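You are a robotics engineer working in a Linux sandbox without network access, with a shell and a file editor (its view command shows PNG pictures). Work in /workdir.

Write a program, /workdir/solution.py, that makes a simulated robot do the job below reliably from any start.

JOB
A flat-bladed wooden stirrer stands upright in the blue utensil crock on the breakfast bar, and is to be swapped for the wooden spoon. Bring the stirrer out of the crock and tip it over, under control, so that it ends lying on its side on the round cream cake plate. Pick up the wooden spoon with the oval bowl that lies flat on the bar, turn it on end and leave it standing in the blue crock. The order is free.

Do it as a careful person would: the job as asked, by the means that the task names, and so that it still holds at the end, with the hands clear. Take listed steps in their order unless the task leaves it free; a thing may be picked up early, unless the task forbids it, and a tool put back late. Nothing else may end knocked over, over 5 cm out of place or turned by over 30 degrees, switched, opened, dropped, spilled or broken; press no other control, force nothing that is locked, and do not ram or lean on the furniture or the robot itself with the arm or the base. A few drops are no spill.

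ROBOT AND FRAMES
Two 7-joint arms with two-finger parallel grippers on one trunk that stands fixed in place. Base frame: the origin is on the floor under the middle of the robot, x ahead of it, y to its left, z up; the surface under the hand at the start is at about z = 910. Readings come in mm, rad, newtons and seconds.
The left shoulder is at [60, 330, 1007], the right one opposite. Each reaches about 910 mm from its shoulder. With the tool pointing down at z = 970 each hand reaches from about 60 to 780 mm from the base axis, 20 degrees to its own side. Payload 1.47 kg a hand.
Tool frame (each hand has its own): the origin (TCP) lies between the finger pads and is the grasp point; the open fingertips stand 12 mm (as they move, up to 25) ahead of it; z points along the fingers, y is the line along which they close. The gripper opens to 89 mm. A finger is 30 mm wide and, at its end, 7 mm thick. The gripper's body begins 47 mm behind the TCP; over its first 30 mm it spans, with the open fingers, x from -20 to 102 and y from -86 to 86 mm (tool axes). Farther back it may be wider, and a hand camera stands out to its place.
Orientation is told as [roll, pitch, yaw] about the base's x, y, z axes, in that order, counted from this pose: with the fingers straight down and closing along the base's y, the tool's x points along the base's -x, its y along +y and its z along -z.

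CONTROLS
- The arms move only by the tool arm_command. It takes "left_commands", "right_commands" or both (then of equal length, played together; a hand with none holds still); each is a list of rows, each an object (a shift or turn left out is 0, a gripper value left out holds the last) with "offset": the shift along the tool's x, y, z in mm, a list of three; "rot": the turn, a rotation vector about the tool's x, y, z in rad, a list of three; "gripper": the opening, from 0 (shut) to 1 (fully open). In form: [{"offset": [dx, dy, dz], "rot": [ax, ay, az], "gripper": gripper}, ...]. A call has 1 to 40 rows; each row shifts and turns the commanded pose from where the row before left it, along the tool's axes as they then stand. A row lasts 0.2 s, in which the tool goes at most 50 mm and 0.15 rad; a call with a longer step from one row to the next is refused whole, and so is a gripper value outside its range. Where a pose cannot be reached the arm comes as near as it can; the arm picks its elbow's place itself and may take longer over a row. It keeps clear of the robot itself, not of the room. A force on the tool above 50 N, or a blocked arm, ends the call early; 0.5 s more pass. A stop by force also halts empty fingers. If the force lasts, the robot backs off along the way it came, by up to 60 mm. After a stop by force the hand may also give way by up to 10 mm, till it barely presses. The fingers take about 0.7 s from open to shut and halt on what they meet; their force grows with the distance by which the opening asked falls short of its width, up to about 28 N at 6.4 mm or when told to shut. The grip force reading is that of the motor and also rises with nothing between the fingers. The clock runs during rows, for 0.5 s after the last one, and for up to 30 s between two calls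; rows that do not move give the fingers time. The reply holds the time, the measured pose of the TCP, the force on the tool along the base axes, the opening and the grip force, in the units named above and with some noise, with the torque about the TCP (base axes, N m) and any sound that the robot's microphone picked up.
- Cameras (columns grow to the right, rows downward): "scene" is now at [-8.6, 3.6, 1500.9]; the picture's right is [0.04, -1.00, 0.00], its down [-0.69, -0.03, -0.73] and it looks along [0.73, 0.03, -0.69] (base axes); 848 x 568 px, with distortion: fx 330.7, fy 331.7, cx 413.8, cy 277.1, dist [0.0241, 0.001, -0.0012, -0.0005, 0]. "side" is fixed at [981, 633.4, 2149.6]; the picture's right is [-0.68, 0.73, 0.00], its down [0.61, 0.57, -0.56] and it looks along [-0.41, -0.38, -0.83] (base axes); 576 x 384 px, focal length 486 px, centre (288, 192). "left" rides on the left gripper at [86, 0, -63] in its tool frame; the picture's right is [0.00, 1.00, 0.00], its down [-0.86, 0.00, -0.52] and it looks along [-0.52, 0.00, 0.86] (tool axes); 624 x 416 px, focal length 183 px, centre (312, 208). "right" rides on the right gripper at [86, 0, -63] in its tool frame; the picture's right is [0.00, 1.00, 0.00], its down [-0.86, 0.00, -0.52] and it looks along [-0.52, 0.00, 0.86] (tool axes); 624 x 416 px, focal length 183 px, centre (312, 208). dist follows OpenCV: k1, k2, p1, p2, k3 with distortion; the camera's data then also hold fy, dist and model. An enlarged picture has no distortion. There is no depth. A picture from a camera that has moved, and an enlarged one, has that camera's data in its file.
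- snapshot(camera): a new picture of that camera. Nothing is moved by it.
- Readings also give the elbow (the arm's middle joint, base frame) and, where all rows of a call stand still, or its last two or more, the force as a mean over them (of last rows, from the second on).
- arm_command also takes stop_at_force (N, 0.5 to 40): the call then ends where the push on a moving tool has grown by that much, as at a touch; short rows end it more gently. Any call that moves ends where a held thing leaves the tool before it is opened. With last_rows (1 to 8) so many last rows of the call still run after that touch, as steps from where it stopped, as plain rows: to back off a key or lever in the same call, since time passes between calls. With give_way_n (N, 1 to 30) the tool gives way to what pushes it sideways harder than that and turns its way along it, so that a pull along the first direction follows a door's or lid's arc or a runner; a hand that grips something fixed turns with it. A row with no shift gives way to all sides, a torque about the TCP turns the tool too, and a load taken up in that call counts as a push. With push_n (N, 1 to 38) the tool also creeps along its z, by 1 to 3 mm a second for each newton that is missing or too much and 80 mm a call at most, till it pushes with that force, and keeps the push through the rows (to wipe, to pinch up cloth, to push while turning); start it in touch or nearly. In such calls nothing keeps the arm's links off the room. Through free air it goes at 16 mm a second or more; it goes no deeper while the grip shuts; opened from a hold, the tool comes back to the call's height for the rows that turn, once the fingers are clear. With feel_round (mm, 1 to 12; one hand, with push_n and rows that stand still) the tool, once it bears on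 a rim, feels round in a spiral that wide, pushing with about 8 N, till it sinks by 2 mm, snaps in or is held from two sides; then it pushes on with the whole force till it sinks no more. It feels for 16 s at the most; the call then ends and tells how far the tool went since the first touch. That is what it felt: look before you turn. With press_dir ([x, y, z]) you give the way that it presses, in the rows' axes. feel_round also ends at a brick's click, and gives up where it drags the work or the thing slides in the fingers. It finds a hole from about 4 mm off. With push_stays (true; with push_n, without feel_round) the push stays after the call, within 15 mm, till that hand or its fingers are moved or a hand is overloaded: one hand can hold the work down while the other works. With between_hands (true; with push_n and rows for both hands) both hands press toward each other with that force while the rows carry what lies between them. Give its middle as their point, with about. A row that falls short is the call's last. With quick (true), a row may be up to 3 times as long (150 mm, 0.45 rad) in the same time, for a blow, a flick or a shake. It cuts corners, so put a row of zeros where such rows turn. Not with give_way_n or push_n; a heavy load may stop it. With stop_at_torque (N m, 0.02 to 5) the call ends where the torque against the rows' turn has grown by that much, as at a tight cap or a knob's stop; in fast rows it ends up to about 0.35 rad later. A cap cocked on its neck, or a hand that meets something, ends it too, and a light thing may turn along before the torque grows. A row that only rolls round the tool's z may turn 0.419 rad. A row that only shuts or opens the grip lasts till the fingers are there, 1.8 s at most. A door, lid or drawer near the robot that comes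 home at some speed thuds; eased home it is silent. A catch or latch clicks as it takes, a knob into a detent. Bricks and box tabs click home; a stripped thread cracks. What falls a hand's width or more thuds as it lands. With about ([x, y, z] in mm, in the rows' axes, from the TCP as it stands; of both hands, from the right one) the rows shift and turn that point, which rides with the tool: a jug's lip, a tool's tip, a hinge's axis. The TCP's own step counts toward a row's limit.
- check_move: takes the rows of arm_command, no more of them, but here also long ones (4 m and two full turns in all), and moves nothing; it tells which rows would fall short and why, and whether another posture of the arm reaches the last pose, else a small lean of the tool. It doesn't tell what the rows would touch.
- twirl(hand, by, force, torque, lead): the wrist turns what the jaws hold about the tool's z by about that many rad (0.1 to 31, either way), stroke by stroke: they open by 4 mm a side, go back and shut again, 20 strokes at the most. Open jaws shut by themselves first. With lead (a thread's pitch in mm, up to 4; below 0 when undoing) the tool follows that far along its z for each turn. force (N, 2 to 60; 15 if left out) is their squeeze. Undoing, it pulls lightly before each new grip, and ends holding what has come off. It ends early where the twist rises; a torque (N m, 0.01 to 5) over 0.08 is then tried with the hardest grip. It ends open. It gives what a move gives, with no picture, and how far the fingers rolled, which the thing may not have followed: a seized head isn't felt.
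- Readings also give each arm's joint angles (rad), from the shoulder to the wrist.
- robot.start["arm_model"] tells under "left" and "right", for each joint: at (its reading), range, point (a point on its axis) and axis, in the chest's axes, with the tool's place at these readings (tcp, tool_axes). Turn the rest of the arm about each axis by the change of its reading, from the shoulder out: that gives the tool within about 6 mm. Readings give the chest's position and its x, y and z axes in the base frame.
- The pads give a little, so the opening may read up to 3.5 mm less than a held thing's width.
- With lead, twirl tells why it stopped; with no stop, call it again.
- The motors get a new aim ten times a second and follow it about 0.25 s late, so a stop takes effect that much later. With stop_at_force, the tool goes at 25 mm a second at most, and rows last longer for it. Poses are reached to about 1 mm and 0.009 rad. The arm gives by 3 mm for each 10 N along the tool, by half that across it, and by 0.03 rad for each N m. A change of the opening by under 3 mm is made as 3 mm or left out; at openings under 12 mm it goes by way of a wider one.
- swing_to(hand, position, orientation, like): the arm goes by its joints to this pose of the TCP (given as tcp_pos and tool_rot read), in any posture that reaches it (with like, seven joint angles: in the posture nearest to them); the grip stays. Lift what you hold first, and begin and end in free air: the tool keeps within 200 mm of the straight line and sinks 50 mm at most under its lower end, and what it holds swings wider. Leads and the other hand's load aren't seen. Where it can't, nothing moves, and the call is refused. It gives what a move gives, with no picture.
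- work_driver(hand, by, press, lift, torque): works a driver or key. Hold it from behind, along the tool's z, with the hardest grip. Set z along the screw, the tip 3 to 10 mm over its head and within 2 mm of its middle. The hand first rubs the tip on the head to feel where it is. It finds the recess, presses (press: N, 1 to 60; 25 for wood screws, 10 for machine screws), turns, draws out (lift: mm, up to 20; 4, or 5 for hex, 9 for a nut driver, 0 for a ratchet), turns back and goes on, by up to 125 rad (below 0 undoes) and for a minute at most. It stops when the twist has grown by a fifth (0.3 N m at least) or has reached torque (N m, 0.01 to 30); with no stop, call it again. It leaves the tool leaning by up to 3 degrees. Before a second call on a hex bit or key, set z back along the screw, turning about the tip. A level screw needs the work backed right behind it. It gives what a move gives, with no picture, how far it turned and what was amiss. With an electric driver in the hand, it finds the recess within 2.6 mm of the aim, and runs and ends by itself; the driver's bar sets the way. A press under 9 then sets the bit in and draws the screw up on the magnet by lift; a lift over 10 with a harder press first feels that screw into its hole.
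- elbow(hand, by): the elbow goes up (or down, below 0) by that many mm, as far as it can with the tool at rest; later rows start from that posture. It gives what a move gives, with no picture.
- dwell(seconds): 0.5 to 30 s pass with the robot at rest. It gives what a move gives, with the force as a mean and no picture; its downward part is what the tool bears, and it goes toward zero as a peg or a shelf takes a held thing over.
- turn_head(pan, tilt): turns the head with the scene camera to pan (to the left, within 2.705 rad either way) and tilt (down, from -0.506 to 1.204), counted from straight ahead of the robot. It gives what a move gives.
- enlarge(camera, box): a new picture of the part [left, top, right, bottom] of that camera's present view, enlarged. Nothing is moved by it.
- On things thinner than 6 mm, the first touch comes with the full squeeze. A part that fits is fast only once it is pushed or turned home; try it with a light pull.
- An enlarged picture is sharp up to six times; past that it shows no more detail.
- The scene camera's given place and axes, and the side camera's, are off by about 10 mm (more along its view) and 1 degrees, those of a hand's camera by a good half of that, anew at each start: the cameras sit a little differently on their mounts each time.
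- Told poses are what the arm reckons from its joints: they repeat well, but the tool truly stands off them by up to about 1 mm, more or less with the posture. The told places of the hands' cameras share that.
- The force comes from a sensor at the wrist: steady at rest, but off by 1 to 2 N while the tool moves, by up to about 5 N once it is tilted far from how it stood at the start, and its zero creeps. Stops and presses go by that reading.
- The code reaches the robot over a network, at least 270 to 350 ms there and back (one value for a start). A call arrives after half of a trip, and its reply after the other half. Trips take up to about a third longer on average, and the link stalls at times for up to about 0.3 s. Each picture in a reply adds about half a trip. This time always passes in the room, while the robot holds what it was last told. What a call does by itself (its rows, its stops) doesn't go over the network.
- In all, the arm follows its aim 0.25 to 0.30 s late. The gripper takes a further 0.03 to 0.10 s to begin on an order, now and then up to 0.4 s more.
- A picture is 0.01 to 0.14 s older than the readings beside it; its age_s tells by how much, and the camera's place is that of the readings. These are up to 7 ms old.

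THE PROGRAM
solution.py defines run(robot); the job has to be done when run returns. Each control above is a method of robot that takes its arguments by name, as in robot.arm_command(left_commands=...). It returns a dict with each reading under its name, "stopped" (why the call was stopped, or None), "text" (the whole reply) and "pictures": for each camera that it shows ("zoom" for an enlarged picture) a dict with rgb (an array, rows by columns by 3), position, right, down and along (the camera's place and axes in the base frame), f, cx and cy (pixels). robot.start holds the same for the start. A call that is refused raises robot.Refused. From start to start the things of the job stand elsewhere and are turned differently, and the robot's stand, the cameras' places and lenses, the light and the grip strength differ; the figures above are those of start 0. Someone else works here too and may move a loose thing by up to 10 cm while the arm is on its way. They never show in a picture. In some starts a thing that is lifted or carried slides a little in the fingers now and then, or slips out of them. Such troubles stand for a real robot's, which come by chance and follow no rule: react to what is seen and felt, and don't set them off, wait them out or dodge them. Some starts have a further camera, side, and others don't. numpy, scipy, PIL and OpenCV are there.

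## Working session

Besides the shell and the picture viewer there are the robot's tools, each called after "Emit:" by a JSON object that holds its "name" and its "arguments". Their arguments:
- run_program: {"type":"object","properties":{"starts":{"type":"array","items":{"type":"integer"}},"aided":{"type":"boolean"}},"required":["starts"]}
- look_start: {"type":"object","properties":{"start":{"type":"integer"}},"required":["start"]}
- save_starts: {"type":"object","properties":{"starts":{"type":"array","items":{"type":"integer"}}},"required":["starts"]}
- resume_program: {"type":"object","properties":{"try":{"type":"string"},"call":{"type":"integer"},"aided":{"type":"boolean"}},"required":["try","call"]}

Start 0 reads:
time: 0.0
left_tcp_pos: [318.8, 228.0, 1241.6]
left_tool_rot: [0.0, 0.0, 0.0]
left_force: [0.0, 0.0, 0.0]
left_wrist_torque: [0.0, 0.0, 0.0]
left_opening: 88.8
left_grasp_force: 0.0
left_joint angles: [1.007, -0.534, -0.347, 1.67, -0.188, 1.972, -2.51]
left_elbow: [18.1, 429.9, 1284.1]
right_tcp_pos: [374.8, -114.1, 1190.7]
right_tool_rot: [0.0, 0.0, -0.002]
right_force: [0.0, 0.0, 0.0]
right_wrist_torque: [0.0, 0.0, 0.0]
right_opening: 88.8
right_grasp_force: 0.0
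right_joint angles: [0.906, -0.25, -0.243, 1.644, -0.061, 1.74, -2.48]
right_elbow: [55.9, -356.1, 1303.1]
chest position: [-0.0, -0.2, 1007.2]
chest axes: [[1.0, -0.0004, 0.0], [0.0004, 1.0, 0.0], [0.0, 0.0, 1.0]]
head pan, tilt: [0.038, 0.759]
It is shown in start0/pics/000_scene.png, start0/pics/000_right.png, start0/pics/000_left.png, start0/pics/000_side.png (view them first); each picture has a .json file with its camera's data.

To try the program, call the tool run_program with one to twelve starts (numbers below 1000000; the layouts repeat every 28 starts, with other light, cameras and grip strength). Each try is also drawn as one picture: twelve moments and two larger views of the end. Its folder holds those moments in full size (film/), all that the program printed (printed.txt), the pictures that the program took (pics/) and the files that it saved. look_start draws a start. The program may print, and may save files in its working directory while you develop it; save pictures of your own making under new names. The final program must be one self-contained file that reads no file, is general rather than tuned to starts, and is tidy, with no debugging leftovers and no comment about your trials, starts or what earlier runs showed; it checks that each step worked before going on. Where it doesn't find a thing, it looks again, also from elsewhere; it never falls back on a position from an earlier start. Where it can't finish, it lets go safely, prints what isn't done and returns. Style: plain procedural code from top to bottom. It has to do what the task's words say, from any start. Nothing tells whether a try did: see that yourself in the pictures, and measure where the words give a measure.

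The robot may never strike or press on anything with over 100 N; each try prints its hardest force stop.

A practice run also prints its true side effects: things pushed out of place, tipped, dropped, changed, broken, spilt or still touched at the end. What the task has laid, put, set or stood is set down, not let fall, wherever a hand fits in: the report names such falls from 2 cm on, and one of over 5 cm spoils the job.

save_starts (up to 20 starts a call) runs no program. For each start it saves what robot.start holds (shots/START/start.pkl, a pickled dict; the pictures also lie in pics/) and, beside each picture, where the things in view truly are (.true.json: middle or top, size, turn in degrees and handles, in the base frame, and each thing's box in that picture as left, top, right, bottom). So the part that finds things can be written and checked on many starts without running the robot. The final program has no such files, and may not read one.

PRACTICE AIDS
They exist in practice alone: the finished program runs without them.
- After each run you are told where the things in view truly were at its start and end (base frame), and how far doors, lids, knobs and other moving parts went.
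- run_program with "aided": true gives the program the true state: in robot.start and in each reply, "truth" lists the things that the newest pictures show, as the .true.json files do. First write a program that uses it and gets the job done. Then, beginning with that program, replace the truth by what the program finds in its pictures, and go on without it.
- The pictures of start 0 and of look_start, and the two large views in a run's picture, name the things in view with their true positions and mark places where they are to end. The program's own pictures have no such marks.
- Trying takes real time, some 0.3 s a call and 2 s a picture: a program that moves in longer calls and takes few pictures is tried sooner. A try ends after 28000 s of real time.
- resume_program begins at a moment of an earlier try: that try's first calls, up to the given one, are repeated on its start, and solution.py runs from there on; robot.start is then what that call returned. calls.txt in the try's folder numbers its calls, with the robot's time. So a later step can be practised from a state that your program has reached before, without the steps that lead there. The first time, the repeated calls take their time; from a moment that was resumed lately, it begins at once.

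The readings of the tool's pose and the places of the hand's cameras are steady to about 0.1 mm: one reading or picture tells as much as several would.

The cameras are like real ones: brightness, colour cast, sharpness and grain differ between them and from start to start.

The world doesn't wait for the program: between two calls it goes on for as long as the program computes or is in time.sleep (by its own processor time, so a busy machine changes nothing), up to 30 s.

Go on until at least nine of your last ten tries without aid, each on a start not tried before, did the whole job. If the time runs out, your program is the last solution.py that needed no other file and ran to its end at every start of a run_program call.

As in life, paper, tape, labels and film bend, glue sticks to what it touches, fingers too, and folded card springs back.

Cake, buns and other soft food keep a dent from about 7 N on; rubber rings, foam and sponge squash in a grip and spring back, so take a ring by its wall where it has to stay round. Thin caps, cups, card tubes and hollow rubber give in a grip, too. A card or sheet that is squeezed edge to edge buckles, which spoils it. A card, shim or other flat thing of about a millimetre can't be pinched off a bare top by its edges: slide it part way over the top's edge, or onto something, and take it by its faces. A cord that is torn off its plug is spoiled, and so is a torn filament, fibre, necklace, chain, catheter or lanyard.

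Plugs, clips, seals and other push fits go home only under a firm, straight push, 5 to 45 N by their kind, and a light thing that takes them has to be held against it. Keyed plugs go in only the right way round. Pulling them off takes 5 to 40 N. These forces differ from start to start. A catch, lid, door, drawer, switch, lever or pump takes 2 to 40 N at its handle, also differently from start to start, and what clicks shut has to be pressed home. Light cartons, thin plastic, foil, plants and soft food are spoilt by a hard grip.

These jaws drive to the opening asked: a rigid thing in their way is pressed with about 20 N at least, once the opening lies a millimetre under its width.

```bash
cd /workdir; ls -laR . | head -50; cat start0/pics/*.json; nproc; free -g; python3 -c "import cv2, scipy, numpy, sys; print(cv2.__version__, scipy.__version__, numpy.__version__, sys.version)"
```

```text
.:
total 16
drwxr-xr-x  4 agent agent 4096 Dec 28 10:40 .
drwxr-xr-x 22 root  root  4096 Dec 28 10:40 ..
drwxr-xr-x  2 agent agent 4096 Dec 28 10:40 pics
drwxr-xr-x  3 agent agent 4096 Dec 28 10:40 start0

./pics:
total 8
drwxr-xr-x 2 agent agent 4096 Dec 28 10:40 .
drwxr-xr-x 4 agent agent 4096 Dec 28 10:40 ..

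./start0:
total 12
drwxr-xr-x 3 agent agent 4096 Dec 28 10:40 .
drwxr-xr-x 4 agent agent 4096 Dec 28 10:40 ..
drwxr-xr-x 2 agent agent 4096 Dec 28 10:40 pics

./start0/pics:
total 1804
drwxr-xr-x 2 agent agent   4096 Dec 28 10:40 .
drwxr-xr-x 3 agent agent   4096 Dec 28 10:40 ..
-rw-r--r-- 1 agent agent    195 Jan  1  1970 000_left.json
-rw-r--r-- 1 agent agent 427580 Jan  1  1970 000_left.png
-rw-r--r-- 1 agent agent    190 Jan  1  1970 000_right.json
-rw-r--r-- 1 agent agent 346537 Jan  1  1970 000_right.png
-rw-r--r-- 1 agent agent    270 Jan  1  1970 000_scene.json
-rw-r--r-- 1 agent agent 632026 Jan  1  1970 000_scene.png
-rw-r--r-- 1 agent agent    195 Jan  1  1970 000_side.json
-rw-r--r-- 1 agent agent 405585 Jan  1  1970 000_side.png
{"position": [232.9, 228.1, 1304.4], "right": [0.0003, 1.0, -0.0002], "down": [0.8551, -0.0002, 0.5185], "along": [0.5185, -0.0003, -0.8551], "f": 183.3, "cx": 312.0, "cy": 208.0, "age_s": 0.024}{"position": [288.6, -113.8, 1254.1], "right": [0.0015, 1.0, 0.0], "down": [0.855, -0.0013, 0.5187], "along": [0.5187, -0.0007, -0.855], "f": 183.3, "cx": 312.0, "cy": 208.0, "age_s": 0.046}{"position": [-8.6, 3.6, 1500.9], "right": [0.038, -0.9993, 0.0], "down": [-0.6873, -0.0261, -0.7259], "along": [0.7254, 0.0276, -0.6878], "f": 330.7, "cx": 413.8, "cy": 277.1, "fy": 331.7, "dist": [0.0241, 0.001, -0.0012, -0.0005, 0], "model": "radial", "age_s": 0.021}{"position": [981.0, 633.4, 2149.6], "right": [-0.6845, 0.729, 0.0], "down": [0.6052, 0.5682, -0.5575], "along": [-0.4064, -0.3816, -0.8302], "f": 485.8, "cx": 288.0, "cy": 192.0, "age_s": 0.103}2
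               total        used        free      shared  buff/cache   available
Mem:               3           0           3           0           0           3
Swap:              0           0           0
4.12.0 1.16.1 2.3.5 3.13.15 (main, Aug  5 2026, 12:25:43) [GCC 15.3.0]
```

View /workdir/start0/pics/000_scene.png

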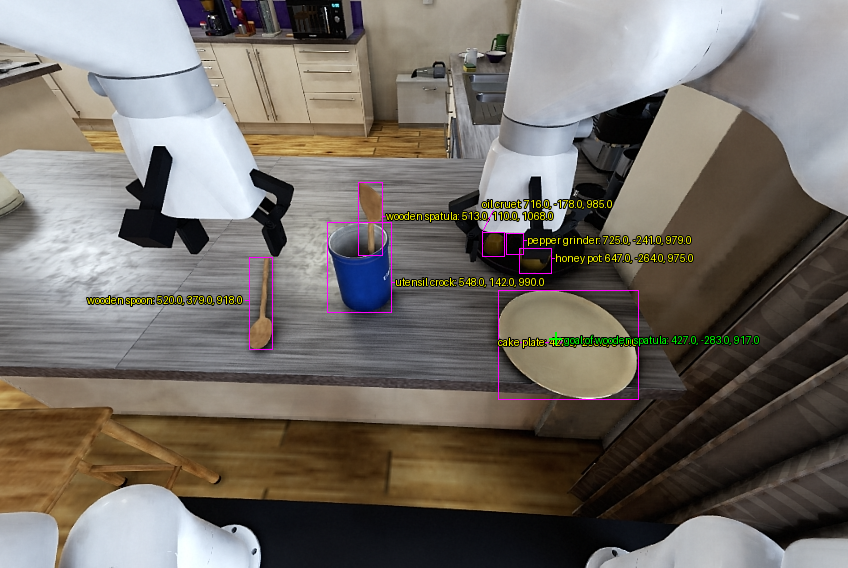

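View /workdir/start0/pics/000_right.png

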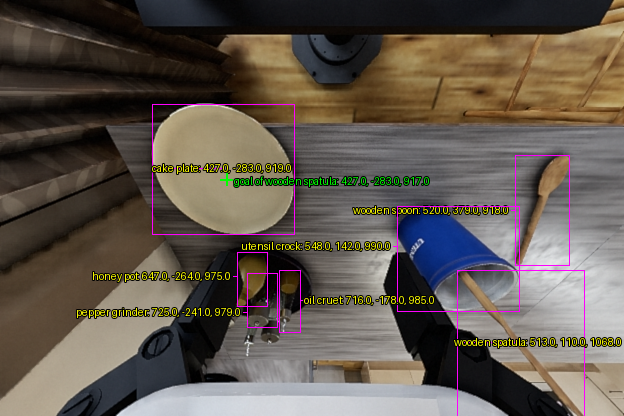

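View /workdir/start0/pics/000_left.png

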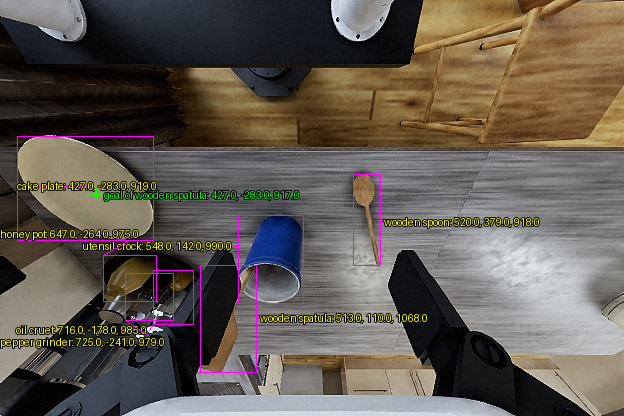

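View /workdir/start0/pics/000_side.png

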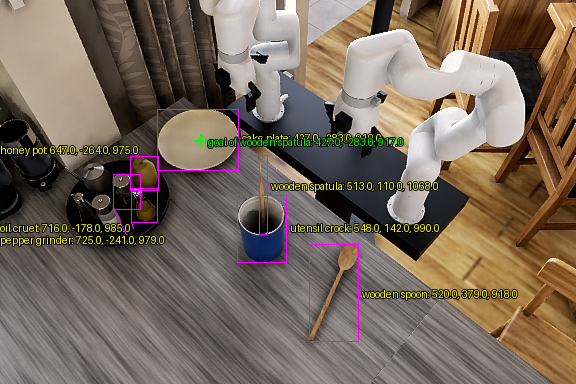

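Emit:
{"name": "save_starts", "arguments": {"starts": [0,1,2,3,4,5,6,7,8,9,10,11,12,13,14,15,16,17,18,19]}}

```text
shots/0: start.pkl, pics/000_scene.true.json, pics/000_right.true.json, pics/000_left.true.json, pics/000_side.true.json
shots/1: start.pkl, pics/000_scene.true.json, pics/000_right.true.json, pics/000_left.true.json, pics/000_side.true.json
shots/2: start.pkl, pics/000_scene.true.json, pics/000_right.true.json, pics/000_left.true.json, pics/000_side.true.json
shots/3: start.pkl, pics/000_scene.true.json, pics/000_right.true.json, pics/000_left.true.json, pics/000_side.true.json
shots/4: start.pkl, pics/000_scene.true.json, pics/000_right.true.json, pics/000_left.true.json, pics/000_side.true.json
shots/5: start.pkl, pics/000_scene.true.json, pics/000_right.true.json, pics/000_left.true.json, pics/000_side.true.json
shots/6: start.pkl, pics/000_scene.true.json, pics/000_right.true.json, pics/000_left.true.json, pics/000_side.true.json
shots/7: start.pkl, pics/000_scene.true.json, pics/000_right.true.json, pics/000_left.true.json, pics/000_side.true.json
shots/8: start.pkl, pics/000_scene.true.json, pics/000_right.true.json, pics/000_left.true.json, pics/000_side.true.json
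shots/9: start.pkl, pics/000_scene.true.json, pics/000_right.true.json, pics/000_left.true.json, pics/000_side.true.json
shots/10: start.pkl, pics/000_scene.true.json, pics/000_right.true.json, pics/000_left.true.json, pics/000_side.true.json
shots/11: start.pkl, pics/000_scene.true.json, pics/000_right.true.json, pics/000_left.true.json, pics/000_side.true.json
shots/12: start.pkl, pics/000_scene.true.json, pics/000_right.true.json, pics/000_left.true.json, pics/000_side.true.json
shots/13: start.pkl, pics/000_scene.true.json, pics/000_right.true.json, pics/000_left.true.json, pics/000_side.true.json
shots/14: start.pkl, pics/000_scene.true.json, pics/000_right.true.json, pics/000_left.true.json, pics/000_side.true.json
shots/15: start.pkl, pics/000_scene.true.json, pics/000_right.true.json, pics/000_left.true.json, pics/000_side.true.json
shots/16: start.pkl, pics/000_scene.true.json, pics/000_right.true.json, pics/000_left.true.json, pics/000_side.true.json
shots/17: start.pkl, pics/000_scene.true.json, pics/000_right.true.json, pics/000_left.true.json, pics/000_side.true.json
shots/18: start.pkl, pics/000_scene.true.json, pics/000_right.true.json, pics/000_left.true.json, pics/000_side.true.json
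shots/19: start.pkl, pics/000_scene.true.json, pics/000_right.true.json, pics/000_left.true.json, pics/000_side.true.json
```

```bash
cd /workdir; ls -R shots/0; cat shots/0/pics/000_scene.true.json; echo; python3 -c "
import pickle, numpy as np
d=pickle.load(open('shots/0/start.pkl','rb'))
for k,v in d.items():
    if k=='pictures':
        for c,p in v.items(): print(c,{a:(b if a!='rgb' else b.shape) for a,b in p.items()})
    else: print(k,repr(v))
"
```

```text
shots/0:
pics
start.pkl

shots/0/pics:
000_left.json
000_left.png
000_left.true.json
000_right.json
000_right.png
000_right.true.json
000_scene.json
000_scene.png
000_scene.true.json
000_side.json
000_side.png
000_side.true.json
{"time_s": 0.0, "things": [{"name": "wooden spatula", "centre": [513.0, 110.0, 1068.0], "size": [297.0, 57.0, 11.0], "yaw": -132.0, "tilt": 91, "foot_top_z": [917.0, 1219.0], "handles": [[518.0, 116.0, 1007.0]], "box": [358, 182, 382, 255]}, {"name": "cake plate", "centre": [427.0, -283.0, 919.0], "size": [262.0, 255.0, 19.0], "yaw": -3.0, "tilt": 0, "foot_top_z": [910.0, 929.0], "box": [498, 290, 638, 399]}, {"name": "wooden spoon", "centre": [520.0, 379.0, 918.0], "size": [299.0, 48.0, 16.0], "yaw": -162.0, "tilt": 0, "foot_top_z": [910.0, 926.0], "handles": [[577.0, 397.0, 916.0]], "box": [249, 257, 272, 349]}, {"name": "utensil crock", "centre": [548.0, 142.0, 990.0], "size": [125.0, 122.0, 160.0], "yaw": 2.0, "tilt": 0, "foot_top_z": [910.0, 1070.0], "box": [327, 222, 391, 312]}, {"name": "honey pot", "centre": [647.0, -264.0, 975.0], "size": [72.0, 72.0, 120.0], "yaw": 180.0, "tilt": 0, "foot_top_z": [915.0, 1035.0], "box": [519, 248, 551, 273]}, {"name": "oil cruet", "centre": [716.0, -178.0, 985.0], "size": [56.0, 56.0, 139.0], "yaw": 180.0, "tilt": 0, "foot_top_z": [915.0, 1054.0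], "box": [482, 232, 504, 256]}, {"name": "pepper grinder", "centre": [725.0, -241.0, 979.0], "size": [54.0, 54.0, 129.0], "yaw": 180.0, "tilt": 0, "foot_top_z": [915.0, 1044.0], "box": [506, 233, 523, 254]}]}
stopped None
text 'time: 0.0\nleft_tcp_pos: [318.8, 228.0, 1241.6]\nleft_tool_rot: [0.0, 0.0, 0.0]\nleft_force: [0.0, 0.0, 0.0]\nleft_wrist_torque: [0.0, 0.0, 0.0]\nleft_opening: 88.8\nleft_grasp_force: 0.0\nleft_joint angles: [1.007, -0.534, -0.347, 1.67, -0.188, 1.972, -2.51]\nleft_elbow: [18.1, 429.9, 1284.1]\nright_tcp_pos: [374.8, -114.1, 1190.7]\nright_tool_rot: [0.0, 0.0, -0.002]\nright_force: [0.0, 0.0, 0.0]\nright_wrist_torque: [0.0, 0.0, 0.0]\nright_opening: 88.8\nright_grasp_force: 0.0\nright_joint angles: [0.906, -0.25, -0.243, 1.644, -0.061, 1.74, -2.48]\nright_elbow: [55.9, -356.1, 1303.1]\nchest position: [-0.0, -0.2, 1007.2]\nchest axes: [[1.0, -0.0004, 0.0], [0.0004, 1.0, 0.0], [0.0, 0.0, 1.0]]\nhead pan, tilt: [0.038, 0.759]'
time 0.0
left_tcp_pos [318.8, 228.0, 1241.6]
left_tool_rot [0.0, 0.0, 0.0]
left_force [0.0, 0.0, 0.0]
left_wrist_torque [0.0, 0.0, 0.0]
left_opening 88.8
left_grasp_force 0.0
left_joint angles [1.007, -0.534, -0.347, 1.67, -0.188, 1.972, -2.51]
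left_elbow [18.1, 429.9, 1284.1]
right_tcp_pos [374.8, -114.1, 1190.7]
right_tool_rot [0.0, 0.0, -0.002]
right_force [0.0, 0.0, 0.0]
right_wrist_torque [0.0, 0.0, 0.0]
right_opening 88.8
right_grasp_force 0.0
right_joint angles [0.906, -0.25, -0.243, 1.644, -0.061, 1.74, -2.48]
right_elbow [55.9, -356.1, 1303.1]
chest position [-0.0, -0.2, 1007.2]
chest axes [[1.0, -0.0004, 0.0], [0.0004, 1.0, 0.0], [0.0, 0.0, 1.0]]
head pan, tilt [0.038, 0.759]
scene {'position': array([  -8.6,    3.6, 1500.9]), 'right': array([ 0.038 , -0.9993,  0.    ]), 'down': array([-0.6873, -0.0261, -0.7259]), 'along': array([ 0.7254,  0.0276, -0.6878]), 'f': 330.7, 'cx': 413.8, 'cy': 277.1, 'fy': 331.7, 'dist': array([ 0.0241,  0.001 , -0.0012, -0.0005,  0.    ]), 'model': 'radial', 'age_s': 0.021, 'rgb': (568, 848, 3)}
right {'position': array([ 288.6, -113.8, 1254.1]), 'right': array([0.0015, 1.    , 0.    ]), 'down': array([ 0.855 , -0.0013,  0.5187]), 'along': array([ 5.187e-01, -7.000e-04, -8.550e-01]), 'f': 183.3, 'cx': 312.0, 'cy': 208.0, 'age_s': 0.046, 'rgb': (416, 624, 3)}
left {'position': array([ 232.9,  228.1, 1304.4]), 'right': array([ 3.e-04,  1.e+00, -2.e-04]), 'down': array([ 8.551e-01, -2.000e-04,  5.185e-01]), 'along': array([ 5.185e-01, -3.000e-04, -8.551e-01]), 'f': 183.3, 'cx': 312.0, 'cy': 208.0, 'age_s': 0.024, 'rgb': (416, 624, 3)}
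side {'position': array([ 981. ,  633.4, 2149.6]), 'right': array([-0.6845,  0.729 ,  0.    ]), 'down': array([ 0.6052,  0.5682, -0.5575]), 'along': array([-0.4064, -0.3816, -0.8302]), 'f': 485.8, 'cx': 288.0, 'cy': 192.0, 'age_s': 0.103, 'rgb': (384, 576, 3)}
arm_model {'left': {'at': [1.0074, -0.5339, -0.34715, 1.67011, -0.1885, 1.9724, -2.51013], 'range': [[-3.05433, 3.05433], [-2.02458, 2.05949], [-3.05433, 3.05433], [-0.05236, 3.15905], [-3.05433, 3.05433], [-1.65806, 3.10669], [-3.05433, 3.05433]], 'point': [[60.0, 330.0, 0.0], [60.0, 330.0, 0.0], [-19.6, 456.1, 252.2], [18.2, 429.7, 277.3], [257.3, 273.1, 481.3], [257.3, 273.1, 481.3], [318.7, 228.2, 384.3]], 'axis': [[0.0, 0.0, -1.0], [0.8454, 0.5341, 0.0], [0.2718, -0.4302, -0.8608], [0.6386, 0.7498, -0.1732], [-0.7434, 0.5428, -0.3909], [0.5899, 0.8075, -0.0006], [0.0004, 0.0005, 1.0]], 'slides': [False, False, False, False, False, False, False], 'tcp': [318.6, 228.1, 234.5], 'tool_axes': [[-1.0, -0.0005, 0.0004], [-0.0005, 1.0, -0.0005], [-0.0004, -0.0005, -1.0]]}, 'right': {'at': [0.90652, -0.25011, -0.24295, 1.64375, -0.06074, 1.74079, -2.47994], 'range': [[-3.05433, 3.05433], [-2.02458, 2.05949], [-3.05433, 3.05433], [-0.05236, 3.15905], [-3.05433, 3.05433], [-1.65806, 3.10669], [-3.05433, 3.05433]], 'point': [[60.0, -330.0, 0.0], [60.0, -330.0, 0.0], [15.3, -387.1, 283.9], [55.7, -356.0, 296.5], [314.8, -160.6, 430.6], [314.8, -160.6, 430.6], [374.8, -114.0, 333.5]], 'axis': [[0.0, 0.0, 1.0], [-0.7874, 0.6165, 0.0], [-0.1525, -0.1948, 0.9689], [-0.6205, 0.7819, 0.0595], [0.7783, 0.6048, 0.1688], [-0.6136, 0.7896, -0.0002], [-0.0001, -0.0004, -1.0]], 'slides': [False, False, False, False, False, False, False], 'tcp': [374.8, -114.0, 183.7], 'tool_axes': [[-1.0, 0.0011, 0.0001], [0.0011, 1.0, -0.0004], [-0.0001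, -0.0004, -1.0]]}}
```

Emit:
{"name": "save_starts", "arguments": {"starts": [20,21,22,23,24,25,26,27,28,29,30,31,32,33,34,35,36,37,38,39]}}

```text
shots/20: start.pkl, pics/000_scene.true.json, pics/000_right.true.json, pics/000_left.true.json, pics/000_side.true.json
shots/21: start.pkl, pics/000_scene.true.json, pics/000_right.true.json, pics/000_left.true.json, pics/000_side.true.json
shots/22: start.pkl, pics/000_scene.true.json, pics/000_right.true.json, pics/000_left.true.json, pics/000_side.true.json
shots/23: start.pkl, pics/000_scene.true.json, pics/000_right.true.json, pics/000_left.true.json, pics/000_side.true.json
shots/24: start.pkl, pics/000_scene.true.json, pics/000_right.true.json, pics/000_left.true.json, pics/000_side.true.json
shots/25: start.pkl, pics/000_scene.true.json, pics/000_right.true.json, pics/000_left.true.json, pics/000_side.true.json
shots/26: start.pkl, pics/000_scene.true.json, pics/000_right.true.json, pics/000_left.true.json, pics/000_side.true.json
shots/27: start.pkl, pics/000_scene.true.json, pics/000_right.true.json, pics/000_left.true.json, pics/000_side.true.json
shots/28: start.pkl, pics/000_scene.true.json, pics/000_right.true.json, pics/000_left.true.json, pics/000_side.true.json
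shots/29: start.pkl, pics/000_scene.true.json, pics/000_right.true.json, pics/000_left.true.json, pics/000_side.true.json
shots/30: start.pkl, pics/000_scene.true.json, pics/000_right.true.json, pics/000_left.true.json, pics/000_side.true.json
shots/31: start.pkl, pics/000_scene.true.json, pics/000_right.true.json, pics/000_left.true.json, pics/000_side.true.json
shots/32: start.pkl, pics/000_scene.true.json, pics/000_right.true.json, pics/000_left.true.json, pics/000_side.true.json
shots/33: start.pkl, pics/000_scene.true.json, pics/000_right.true.json, pics/000_left.true.json, pics/000_side.true.json
shots/34: start.pkl, pics/000_scene.true.json, pics/000_right.true.json, pics/000_left.true.json, pics/000_side.true.json
shots/35: start.pkl, pics/000_scene.true.json, pics/000_right.true.json, pics/000_left.true.json, pics/000_side.true.json
shots/36: start.pkl, pics/000_scene.true.json, pics/000_right.true.json, pics/000_left.true.json, pics/000_side.true.json
shots/37: start.pkl, pics/000_scene.true.json, pics/000_right.true.json, pics/000_left.true.json, pics/000_side.true.json
shots/38: start.pkl, pics/000_scene.true.json, pics/000_right.true.json, pics/000_left.true.json, pics/000_side.true.json
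shots/39: start.pkl, pics/000_scene.true.json, pics/000_right.true.json, pics/000_left.true.json, pics/000_side.true.json
```

```bash
cd /workdir; cat > summ.py <<'E'
import pickle, json, numpy as np, glob,sys
for s in range(int(sys.argv[1]),int(sys.argv[2])):
    d=pickle.load(open(f'shots/{s}/start.pkl','rb'))
    th={}
    for f in glob.glob(f'shots/{s}/pics/*.true.json'):
        for t in json.load(open(f))['things']: th[t['name']]=t
    print(s, list(d['pictures']), 'L',d['left_tcp_pos'],d['left_tool_rot'],'R',d['right_tcp_pos'],d['right_tool_rot'],d['head pan, tilt'], d['chest position'])
    for n,t in th.items():
        print('    ',n,t['centre'],t['size'],t['yaw'],t['tilt'],t['foot_top_z'],t.get('handles',''))
E
python3 summ.py 0 20
```

```text
0 ['scene', 'right', 'left', 'side'] L [318.8, 228.0, 1241.6] [0.0, 0.0, 0.0] R [374.8, -114.1, 1190.7] [0.0, 0.0, -0.002] [0.038, 0.759] [-0.0, -0.2, 1007.2]
     wooden spatula [513.0, 110.0, 1068.0] [297.0, 57.0, 11.0] -132.0 91 [917.0, 1219.0] [[518.0, 116.0, 1007.0]]
     cake plate [427.0, -283.0, 919.0] [262.0, 255.0, 19.0] -3.0 0 [910.0, 929.0] 
     wooden spoon [520.0, 379.0, 918.0] [299.0, 48.0, 16.0] -162.0 0 [910.0, 926.0] [[577.0, 397.0, 916.0]]
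     utensil crock [548.0, 142.0, 990.0] [125.0, 122.0, 160.0] 2.0 0 [910.0, 1070.0] 
     honey pot [647.0, -264.0, 975.0] [72.0, 72.0, 120.0] 180.0 0 [915.0, 1035.0] 
     oil cruet [716.0, -178.0, 985.0] [56.0, 56.0, 139.0] 180.0 0 [915.0, 1054.0] 
     pepper grinder [725.0, -241.0, 979.0] [54.0, 54.0, 129.0] 180.0 0 [915.0, 1044.0] 
1 ['scene', 'right', 'left', 'side'] L [350.7, 174.3, 1211.4] [0.002, 0.0, 0.0] R [307.8, -88.6, 1243.5] [0.0, 0.0, 0.0] [-0.143, 0.85] [-0.1, -0.1, 1007.0]
     wooden spatula [541.0, 131.0, 1068.0] [297.0, 57.0, 11.0] 111.0 91 [917.0, 1219.0] [[544.0, 123.0, 1007.0]]
     cake plate [415.0, -345.0, 919.0] [262.0, 255.0, 19.0] 180.0 0 [910.0, 929.0] 
     wooden spoon [729.0, 423.0, 918.0] [299.0, 48.0, 16.0] -52.0 0 [910.0, 926.0] [[693.0, 470.0, 916.0]]
     utensil crock [553.0, 85.0, 990.0] [125.0, 122.0, 160.0] -115.0 0 [910.0, 1070.0] 
     honey pot [597.0, -264.0, 975.0] [72.0, 72.0, 120.0] 180.0 0 [915.0, 1035.0] 
2 ['scene', 'right', 'left', 'side'] L [276.6, 162.0, 1281.0] [0.0, 0.0, 0.0] R [298.7, -114.8, 1281.7] [0.0, 0.0, 0.0] [-0.028, 0.789] [-0.1, -0.2, 1007.0]
     wooden spatula [518.0, 161.0, 1068.0] [297.0, 57.0, 11.0] 141.0 91 [917.0, 1219.0] [[524.0, 156.0, 1007.0]]
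     cake plate [465.0, -345.0, 919.0] [262.0, 255.0, 19.0] 180.0 0 [910.0, 929.0] 
     wooden spoon [507.0, 328.0, 918.0] [299.0, 48.0, 16.0] -149.0 0 [910.0, 926.0] [[559.0, 358.0, 916.0]]
     utensil crock [551.0, 127.0, 990.0] [125.0, 122.0, 160.0] -85.0 0 [910.0, 1070.0] 
3 ['scene', 'right', 'left', 'side'] L [380.1, 91.9, 1212.4] [0.004, 0.0, -0.002] R [295.1, -124.0, 1266.5] [0.0, 0.0, 0.0] [-0.105, 0.794] [0.1, -0.1, 1007.0]
     wooden spatula [462.0, -74.0, 1068.0] [297.0, 57.0, 11.0] -145.0 91 [917.0, 1219.0] [[469.0, -69.0, 1007.0]]
     cake plate [415.0, -395.0, 919.0] [262.0, 255.0, 19.0] 180.0 0 [910.0, 929.0] 
     wooden spoon [456.0, 351.0, 918.0] [299.0, 48.0, 16.0] 23.0 0 [910.0, 926.0] [[401.0, 328.0, 916.0]]
     utensil crock [504.0, -50.0, 990.0] [125.0, 122.0, 160.0] -11.0 0 [910.0, 1070.0] 
4 ['scene', 'right', 'left', 'side'] L [338.7, 196.8, 1222.4] [0.0, 0.0, 0.0] R [371.9, -121.2, 1215.9] [0.0, 0.0, 0.0] [0.028, 0.707] [0.0, -0.2, 1006.8]
     wooden spatula [534.0, -1.0, 1068.0] [297.0, 57.0, 11.0] -110.0 91 [917.0, 1219.0] [[537.0, 6.0, 1007.0]]
     cake plate [515.0, -295.0, 919.0] [262.0, 255.0, 19.0] 180.0 0 [910.0, 929.0] 
     wooden spoon [606.0, 485.0, 918.0] [299.0, 48.0, 16.0] -96.0 0 [910.0, 926.0] [[613.0, 544.0, 916.0]]
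     utensil crock [555.0, 42.0, 990.0] [125.0, 122.0, 160.0] 24.0 0 [910.0, 1070.0] 
     honey pot [697.0, -214.0, 975.0] [72.0, 72.0, 120.0] 180.0 0 [915.0, 1035.0] 
5 ['scene', 'right', 'left', 'side'] L [354.4, 166.1, 1220.6] [0.0, 0.002, 0.0] R [305.2, -97.5, 1299.2] [0.0, 0.0, -0.002] [0.054, 0.707] [0.0, -0.1, 1007.2]
     wooden spatula [547.0, 28.0, 1068.0] [297.0, 57.0, 11.0] -93.0 91 [917.0, 1219.0] [[548.0, 36.0, 1007.0]]
     cake plate [444.0, -330.0, 919.0] [262.0, 255.0, 19.0] 87.0 0 [910.0, 929.0] 
     wooden spoon [476.0, 451.0, 918.0] [299.0, 48.0, 16.0] -118.0 0 [910.0, 926.0] [[505.0, 503.0, 916.0]]
     utensil crock [555.0, 75.0, 990.0] [125.0, 122.0, 160.0] 41.0 0 [910.0, 1070.0] 
6 ['scene', 'right', 'left', 'side'] L [359.6, 155.2, 1247.4] [0.0, 0.0, -0.002] R [364.6, -144.0, 1248.5] [0.005, 0.0, 0.0] [-0.019, 0.771] [-0.1, 0.2, 1007.0]
     wooden spatula [504.0, -7.0, 1068.0] [297.0, 57.0, 11.0] 150.0 91 [917.0, 1219.0] [[512.0, -11.0, 1007.0]]
     cake plate [500.0, -328.0, 919.0] [262.0, 255.0, 19.0] 93.0 0 [910.0, 929.0] 
     wooden spoon [643.0, 317.0, 918.0] [299.0, 48.0, 16.0] -45.0 0 [910.0, 926.0] [[601.0, 359.0, 916.0]]
     utensil crock [543.0, -35.0, 990.0] [125.0, 122.0, 160.0] -76.0 0 [910.0, 1070.0] 
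7 ['scene', 'right', 'left', 'side'] L [347.3, 180.9, 1250.3] [-0.004, 0.0, 0.0] R [308.3, -90.4, 1247.5] [0.0, -0.003, 0.002] [-0.04, 0.731] [-0.1, 0.0, 1007.0]
     wooden spatula [465.0, 51.0, 1068.0] [297.0, 57.0, 11.0] -32.0 91 [917.0, 1219.0] [[458.0, 55.0, 1007.0]]
     cake plate [456.0, -371.0, 919.0] [262.0, 255.0, 19.0] -180.0 0 [910.0, 929.0] 
     wooden spoon [592.0, 311.0, 918.0] [299.0, 48.0, 16.0] -53.0 0 [910.0, 926.0] [[556.0, 359.0, 916.0]]
     utensil crock [427.0, 80.0, 990.0] [125.0, 122.0, 160.0] 102.0 0 [910.0, 1070.0] 
8 ['scene', 'right', 'left', 'side'] L [332.5, 206.4, 1232.2] [0.002, 0.0, 0.0] R [299.2, -115.3, 1272.5] [-0.002, 0.0, -0.002] [-0.173, 0.7] [-0.1, 0.1, 1006.9]
     wooden spatula [437.0, 3.0, 1068.0] [297.0, 57.0, 11.0] -29.0 91 [917.0, 1219.0] [[430.0, 7.0, 1007.0]]
     cake plate [465.0, -345.0, 919.0] [262.0, 255.0, 19.0] 180.0 0 [910.0, 929.0] 
     wooden spoon [653.0, 493.0, 918.0] [299.0, 48.0, 16.0] 103.0 0 [910.0, 926.0] [[666.0, 435.0, 916.0]]
     utensil crock [398.0, 31.0, 990.0] [125.0, 122.0, 160.0] 105.0 0 [910.0, 1070.0] 
9 ['scene', 'right', 'left', 'side'] L [316.3, 50.9, 1228.1] [0.001, 0.002, 0.0] R [334.3, -204.2, 1277.9] [0.0, 0.0, 0.0] [-0.23, 0.974] [0.0, 0.1, 1006.9]
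     wooden spatula [324.0, -39.0, 1068.0] [297.0, 57.0, 11.0] -168.0 91 [917.0, 1219.0] [[332.0, -37.0, 1007.0]]
     cake plate [415.0, -395.0, 919.0] [262.0, 255.0, 19.0] -180.0 0 [910.0, 929.0] 
     wooden spoon [474.0, 192.0, 918.0] [299.0, 48.0, 16.0] -157.0 0 [910.0, 926.0] [[529.0, 215.0, 916.0]]
     utensil crock [372.0, -34.0, 990.0] [125.0, 122.0, 160.0] -34.0 0 [910.0, 1070.0] 
     honey pot [597.0, -313.0, 975.0] [72.0, 72.0, 120.0] 180.0 0 [915.0, 1035.0] 
10 ['scene', 'right', 'left', 'side'] L [360.9, 151.8, 1225.7] [0.0, 0.0, -0.002] R [297.8, -116.5, 1266.7] [0.0, -0.002, 0.002] [-0.049, 0.754] [-0.1, -0.0, 1007.1]
     wooden spatula [711.0, 38.0, 1068.0] [297.0, 57.0, 11.0] -68.0 91 [917.0, 1219.0] [[708.0, 45.0, 1007.0]]
     cake plate [515.0, -345.0, 919.0] [262.0, 255.0, 19.0] 180.0 0 [910.0, 929.0] 
     wooden spoon [557.0, 394.0, 918.0] [299.0, 48.0, 16.0] -12.0 0 [910.0, 926.0] [[499.0, 407.0, 916.0]]
     utensil crock [698.0, 84.0, 990.0] [125.0, 122.0, 160.0] 66.0 0 [910.0, 1070.0] 
11 ['scene', 'right', 'left', 'side'] L [326.6, 214.6, 1276.1] [-0.001, 0.0, -0.002] R [301.0, -109.8, 1289.3] [0.0, 0.0, 0.0] [-0.145, 0.672] [-0.0, -0.1, 1006.8]
     wooden spatula [436.0, 56.0, 1068.0] [297.0, 57.0, 11.0] -158.0 91 [917.0, 1219.0] [[444.0, 59.0, 1007.0]]
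     cake plate [489.0, -211.0, 919.0] [262.0, 255.0, 19.0] -98.0 0 [910.0, 929.0] 
     wooden spoon [771.0, 390.0, 918.0] [299.0, 48.0, 16.0] 124.0 0 [910.0, 926.0] [[804.0, 340.0, 916.0]]
     utensil crock [482.0, 69.0, 990.0] [125.0, 122.0, 160.0] -24.0 0 [910.0, 1070.0] 
12 ['scene', 'right', 'left', 'side'] L [318.9, 227.2, 1278.5] [-0.002, 0.0, -0.002] R [374.6, -114.4, 1226.1] [0.0, -0.002, -0.002] [-0.127, 0.845] [-0.1, 0.2, 1007.1]
     wooden spatula [601.0, 65.0, 1068.0] [297.0, 57.0, 11.0] -7.0 91 [917.0, 1219.0] [[592.0, 66.0, 1007.0]]
     cake plate [434.0, -236.0, 919.0] [262.0, 255.0, 19.0] -2.0 0 [910.0, 929.0] 
     wooden spoon [643.0, 381.0, 918.0] [299.0, 48.0, 16.0] 147.0 0 [910.0, 926.0] [[693.0, 348.0, 916.0]]
     utensil crock [554.0, 76.0, 990.0] [125.0, 122.0, 160.0] 127.0 0 [910.0, 1070.0] 
     honey pot [647.0, -264.0, 975.0] [72.0, 72.0, 120.0] 180.0 0 [915.0, 1035.0] 
     oil cruet [716.0, -178.0, 985.0] [56.0, 56.0, 139.0] 180.0 0 [915.0, 1054.0] 
13 ['scene', 'right', 'left', 'side'] L [347.7, 180.1, 1247.0] [0.0, 0.002, 0.0] R [371.8, -122.2, 1226.0] [0.0, 0.0, -0.002] [0.021, 0.869] [0.2, -0.1, 1006.9]
     wooden spatula [367.0, 105.0, 1068.0] [297.0, 57.0, 11.0] 140.0 91 [917.0, 1219.0] [[373.0, 100.0, 1007.0]]
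     cake plate [438.0, -316.0, 919.0] [262.0, 255.0, 19.0] -81.0 0 [910.0, 929.0] 
     wooden spoon [594.0, 463.0, 918.0] [299.0, 48.0, 16.0] -49.0 0 [910.0, 926.0] [[556.0, 508.0, 916.0]]
     utensil crock [400.0, 71.0, 990.0] [125.0, 122.0, 160.0] -86.0 0 [910.0, 1070.0] 
     honey pot [647.0, -264.0, 975.0] [72.0, 72.0, 120.0] 180.0 0 [915.0, 1035.0] 
     oil cruet [716.0, -178.0, 985.0] [56.0, 56.0, 139.0] 180.0 0 [915.0, 1054.0] 
14 ['scene', 'right', 'left', 'side'] L [292.2, 130.8, 1298.1] [0.0, 0.0, -0.002] R [283.1, -148.0, 1278.1] [-0.002, 0.0, 0.002] [-0.101, 0.672] [0.0, -0.0, 1007.0]
     wooden spatula [770.0, 7.0, 1068.0] [297.0, 57.0, 11.0] 58.0 91 [917.0, 1219.0] [[765.0, 0.0, 1007.0]]
     cake plate [497.0, -312.0, 919.0] [262.0, 255.0, 19.0] 92.0 0 [910.0, 929.0] 
     wooden spoon [518.0, 358.0, 918.0] [299.0, 48.0, 16.0] -11.0 0 [910.0, 926.0] [[460.0, 370.0, 916.0]]
15 ['scene', 'right', 'left', 'side'] L [281.9, 152.1, 1304.9] [0.0, 0.0, -0.002] R [372.9, -119.9, 1227.6] [0.0, 0.0, 0.0] [-0.012, 0.787] [0.0, 0.0, 1007.0]
     wooden spatula [490.0, 135.0, 1068.0] [297.0, 57.0, 11.0] 144.0 91 [917.0, 1219.0] [[496.0, 130.0, 1007.0]]
     cake plate [415.0, -345.0, 919.0] [262.0, 255.0, 19.0] 180.0 0 [910.0, 929.0] 
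     wooden spoon [501.0, 372.0, 918.0] [299.0, 48.0, 16.0] -78.0 0 [910.0, 926.0] [[490.0, 430.0, 916.0]]
     utensil crock [525.0, 103.0, 990.0] [125.0, 122.0, 160.0] -82.0 0 [910.0, 1070.0] 
     honey pot [597.0, -264.0, 975.0] [72.0, 72.0, 120.0] 180.0 0 [915.0, 1035.0] 
     oil cruet [666.0, -178.0, 985.0] [56.0, 56.0, 139.0] 180.0 0 [915.0, 1054.0] 
     pepper grinder [675.0, -241.0, 979.0] [54.0, 54.0, 129.0] 180.0 0 [915.0, 1044.0] 
16 ['scene', 'right', 'left', 'side'] L [278.4, 157.9, 1286.3] [0.0, 0.0, 0.0] R [310.7, -78.9, 1244.1] [0.002, 0.0, -0.002] [-0.049, 0.703] [-0.0, 0.0, 1007.0]
     wooden spatula [752.0, 128.0, 1068.0] [297.0, 57.0, 11.0] -52.0 91 [917.0, 1219.0] [[747.0, 135.0, 1007.0]]
     cake plate [465.0, -345.0, 919.0] [262.0, 255.0, 19.0] 180.0 0 [910.0, 929.0] 
     wooden spoon [485.0, 304.0, 918.0] [299.0, 48.0, 16.0] 162.0 0 [910.0, 926.0] [[542.0, 285.0, 916.0]]Traceback (most recent call last):
  File "/workdir/summ.py", line 9, in <module>
    print('    ',n,t['centre'],t['size'],t['yaw'],t['tilt'],t['foot_top_z'],t.get('handles',''))
                   ~^^^^^^^^^^
KeyError: 'centre'
```

```bash
cd /workdir; cat shots/16/pics/000_scene.true.json; echo; cat > summ.py <<'E'
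import pickle, json, numpy as np, glob,sys
for s in range(int(sys.argv[1]),int(sys.argv[2])):
    d=pickle.load(open(f'shots/{s}/start.pkl','rb'))
    th={}
    for f in glob.glob(f'shots/{s}/pics/*.true.json'):
        for t in json.load(open(f))['things']: th[t['name']]=t
    print(s, ''.join(c[:2] for c in d['pictures']), end=' ')
    for n,t in th.items():
        print('|',n.split()[-1],[int(v) for v in t.get('centre',t.get('top'))],int(t.get('yaw',999)),end=' ')
    print()
E
python3 summ.py 0 40
```

```text
{"time_s": 0.0, "things": [{"name": "wooden spatula", "centre": [752.0, 128.0, 1068.0], "size": [297.0, 57.0, 11.0], "yaw": -52.0, "tilt": 91, "foot_top_z": [917.0, 1219.0], "handles": [[747.0, 135.0, 1007.0]], "box": [332, 156, 355, 232]}, {"name": "cake plate", "centre": [465.0, -345.0, 919.0], "size": [262.0, 255.0, 19.0], "yaw": 180.0, "tilt": 0, "foot_top_z": [910.0, 929.0], "box": [502, 302, 638, 404]}, {"name": "wooden spoon", "centre": [485.0, 304.0, 918.0], "size": [299.0, 48.0, 16.0], "yaw": 162.0, "tilt": 0, "foot_top_z": [910.0, 926.0], "handles": [[542.0, 285.0, 916.0]], "box": [197, 302, 294, 416]}, {"name": "pot of utensils", "top": [727.0, 169.0, 920.0], "size": [80.0, 80.0], "yaw": 82.0}]}
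0 scrilesi | spatula [513, 110, 1068] -132 | plate [427, -283, 919] -3 | spoon [520, 379, 918] -162 | crock [548, 142, 990] 2 | pot [647, -264, 975] 180 | cruet [716, -178, 985] 180 | grinder [725, -241, 979] 180 
1 scrilesi | spatula [541, 131, 1068] 111 | plate [415, -345, 919] 180 | spoon [729, 423, 918] -52 | crock [553, 85, 990] -115 | pot [597, -264, 975] 180 
2 scrilesi | spatula [518, 161, 1068] 141 | plate [465, -345, 919] 180 | spoon [507, 328, 918] -149 | crock [551, 127, 990] -85 
3 scrilesi | spatula [462, -74, 1068] -145 | plate [415, -395, 919] 180 | spoon [456, 351, 918] 23 | crock [504, -50, 990] -11 
4 scrilesi | spatula [534, -1, 1068] -110 | plate [515, -295, 919] 180 | spoon [606, 485, 918] -96 | crock [555, 42, 990] 24 | pot [697, -214, 975] 180 
5 scrilesi | spatula [547, 28, 1068] -93 | plate [444, -330, 919] 87 | spoon [476, 451, 918] -118 | crock [555, 75, 990] 41 
6 scrilesi | spatula [504, -7, 1068] 150 | plate [500, -328, 919] 93 | spoon [643, 317, 918] -45 | crock [543, -35, 990] -76 
7 scrilesi | spatula [465, 51, 1068] -32 | plate [456, -371, 919] -180 | spoon [592, 311, 918] -53 | crock [427, 80, 990] 102 
8 scrilesi | spatula [437, 3, 1068] -29 | plate [465, -345, 919] 180 | spoon [653, 493, 918] 103 | crock [398, 31, 990] 105 
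9 scrilesi | spatula [324, -39, 1068] -168 | plate [415, -395, 919] -180 | spoon [474, 192, 918] -157 | crock [372, -34, 990] -34 | pot [597, -313, 975] 180 
10 scrilesi | spatula [711, 38, 1068] -68 | plate [515, -345, 919] 180 | spoon [557, 394, 918] -12 | crock [698, 84, 990] 66 
11 scrilesi | spatula [436, 56, 1068] -158 | plate [489, -211, 919] -98 | spoon [771, 390, 918] 124 | crock [482, 69, 990] -24 
12 scrilesi | spatula [601, 65, 1068] -7 | plate [434, -236, 919] -2 | spoon [643, 381, 918] 147 | crock [554, 76, 990] 127 | pot [647, -264, 975] 180 | cruet [716, -178, 985] 180 
13 scrilesi | spatula [367, 105, 1068] 140 | plate [438, -316, 919] -81 | spoon [594, 463, 918] -49 | crock [400, 71, 990] -86 | pot [647, -264, 975] 180 | cruet [716, -178, 985] 180 
14 scrilesi | spatula [770, 7, 1068] 58 | plate [497, -312, 919] 92 | spoon [518, 358, 918] -11 
15 scrilesi | spatula [490, 135, 1068] 144 | plate [415, -345, 919] 180 | spoon [501, 372, 918] -78 | crock [525, 103, 990] -82 | pot [597, -264, 975] 180 | cruet [666, -178, 985] 180 | grinder [675, -241, 979] 180 
16 scrilesi | spatula [752, 128, 1068] -52 | plate [465, -345, 919] 180 | spoon [485, 304, 918] 162 | utensils [727, 169, 920] 82 
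17 scrilesi | spatula [704, -57, 1068] -53 | plate [465, -395, 919] 180 | spoon [716, 172, 918] 166 
18 scrilesi | spatula [507, -5, 1068] 65 | plate [415, -395, 919] 180 | spoon [427, 287, 918] -158 | crock [482, -46, 990] -161 
19 scrilesi | spatula [616, 127, 1068] 175 | plate [386, -291, 919] -174 | spoon [389, 141, 918] -17 | utensils [663, 118, 920] -51 | pot [597, -264, 975] 180 | cruet [666, -178, 985] 180 | grinder [675, -241, 979] 180 | crock [663, 118, 990] -51 
20 scrilesi | spatula [453, -36, 1068] -78 | plate [465, -345, 919] -180 | spoon [701, 222, 918] 154 | crock [448, 12, 990] 56 
21 scrilesi | spatula [698, 67, 1068] -177 | plate [427, -273, 919] 94 | spoon [558, 322, 918] 60 | pot [647, -314, 975] 180 | cruet [716, -228, 985] 180 | grinder [725, -291, 979] 180 
22 scrilesi | spatula [697, 17, 1068] -82 | plate [389, -269, 919] -81 | spoon [525, 279, 918] 31 | utensils [695, 65, 920] 52 
23 scrilesi | spatula [411, 5, 1068] 158 | plate [415, -345, 919] 180 | spoon [513, 289, 918] 144 | crock [453, -17, 990] -68 
24 scrilesi | spatula [637, 40, 1068] -148 | plate [515, -395, 919] 180 | spoon [663, 223, 918] -176 | crock [680, 61, 990] -14 
25 scrilesi | spatula [605, 147, 1068] 25 | plate [515, -295, 919] 180 | spoon [785, 432, 918] -100 | crock [560, 132, 990] 159 | pot [697, -214, 975] 180 
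26 scrilesi | spatula [581, 216, 1068] 80 | plate [465, -295, 919] 180 | spoon [392, 412, 918] -107 | pot [647, -214, 975] 180 | crock [568, 170, 990] -146 | cruet [716, -128, 985] 180 | grinder [725, -191, 979] 180 
27 scrilesi | spatula [738, 46, 1068] -124 | plate [490, -300, 919] 177 | spoon [640, 449, 918] -67 
28 scrilesi | spatula [513, 110, 1068] -132 | plate [427, -283, 919] -3 | spoon [520, 379, 918] -162 | crock [548, 142, 990] 2 
29 scrilesi | spatula [541, 131, 1068] 111 | plate [415, -345, 919] -180 | spoon [729, 423, 918] -52 | crock [553, 85, 990] -115 
30 scrilesi | spatula [518, 161, 1068] 141 | plate [465, -345, 919] 180 | spoon [507, 328, 918] -149 | crock [551, 127, 990] -85 
31 scrilesi | spatula [462, -73, 1068] -145 | plate [415, -395, 919] -180 | spoon [456, 351, 918] 23 | crock [504, -50, 990] -11 
32 scrilesi | spatula [534, -1, 1068] -110 | plate [515, -295, 919] 180 | spoon [606, 485, 918] -96 | crock [555, 42, 990] 24 | pot [697, -214, 975] 180 
33 scrilesi | spatula [547, 28, 1068] -93 | plate [444, -330, 919] 87 | spoon [476, 451, 918] -118 | crock [555, 75, 990] 41 | pot [647, -264, 975] 180 | cruet [716, -178, 985] 180 | grinder [725, -241, 979] 180 
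34 scrilesi | spatula [504, -7, 1068] 150 | plate [500, -328, 919] 93 | spoon [643, 317, 918] -45 | crock [543, -35, 990] -76 
35 scrilesi | spatula [465, 50, 1068] -32 | plate [456, -371, 919] -180 | spoon [592, 311, 918] -53 | crock [427, 80, 990] 102 | pot [647, -264, 975] 180 | cruet [716, -178, 985] 180 | grinder [725, -241, 979] 180 
36 scrilesi | spatula [437, 3, 1068] -29 | plate [465, -345, 919] 180 | spoon [653, 493, 918] 103 | crock [398, 31, 990] 105 | pot [647, -264, 975] 180 | cruet [716, -178, 985] 180 | grinder [725, -241, 979] 180 
37 scrilesi | spatula [324, -39, 1068] -168 | plate [415, -395, 919] -180 | spoon [474, 192, 918] -157 | crock [372, -34, 990] -34 
38 scrilesi | spatula [711, 38, 1068] -68 | plate [515, -345, 919] 180 | spoon [557, 394, 918] -12 
39 scrilesi | spatula [436, 56, 1068] -158 | plate [489, -211, 919] -98 | spoon [771, 390, 918] 124 | crock [482, 69, 990] -24 
```

```bash
cd /workdir; mkdir -p v; cat > mont.py <<'E'
import cv2, numpy as np, pickle
def mont(ims, cols, scale=1.0):
    h=max(i.shape[0] for i in ims); w=max(i.shape[1] for i in ims)
    rows=(len(ims)+cols-1)//cols
    M=np.zeros((rows*h,cols*w,3),np.uint8)
    for k,i in enumerate(ims):
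        M[k//cols*h:k//cols*h+i.shape[0], k%cols*w:k%cols*w+i.shape[1]]=i
    return cv2.resize(M,None,fx=scale,fy=scale,interpolation=cv2.INTER_AREA) if scale!=1 else M
if __name__=='__main__':
  for a in range(0,28,9):
    ims=[]
    for s in range(a,a+9):
        d=pickle.load(open(f'shots/{s}/start.pkl','rb'))
        im=d['pictures']['scene']['rgb'][:,:,::-1].copy()
        cv2.putText(im,str(s),(10,40),0,1.3,(0,0,255),3)
        ims.append(im)
    cv2.imwrite(f'v/m{a}.png',mont(ims,3,0.7))
E
python3 mont.py
```

```text
(no output)
```

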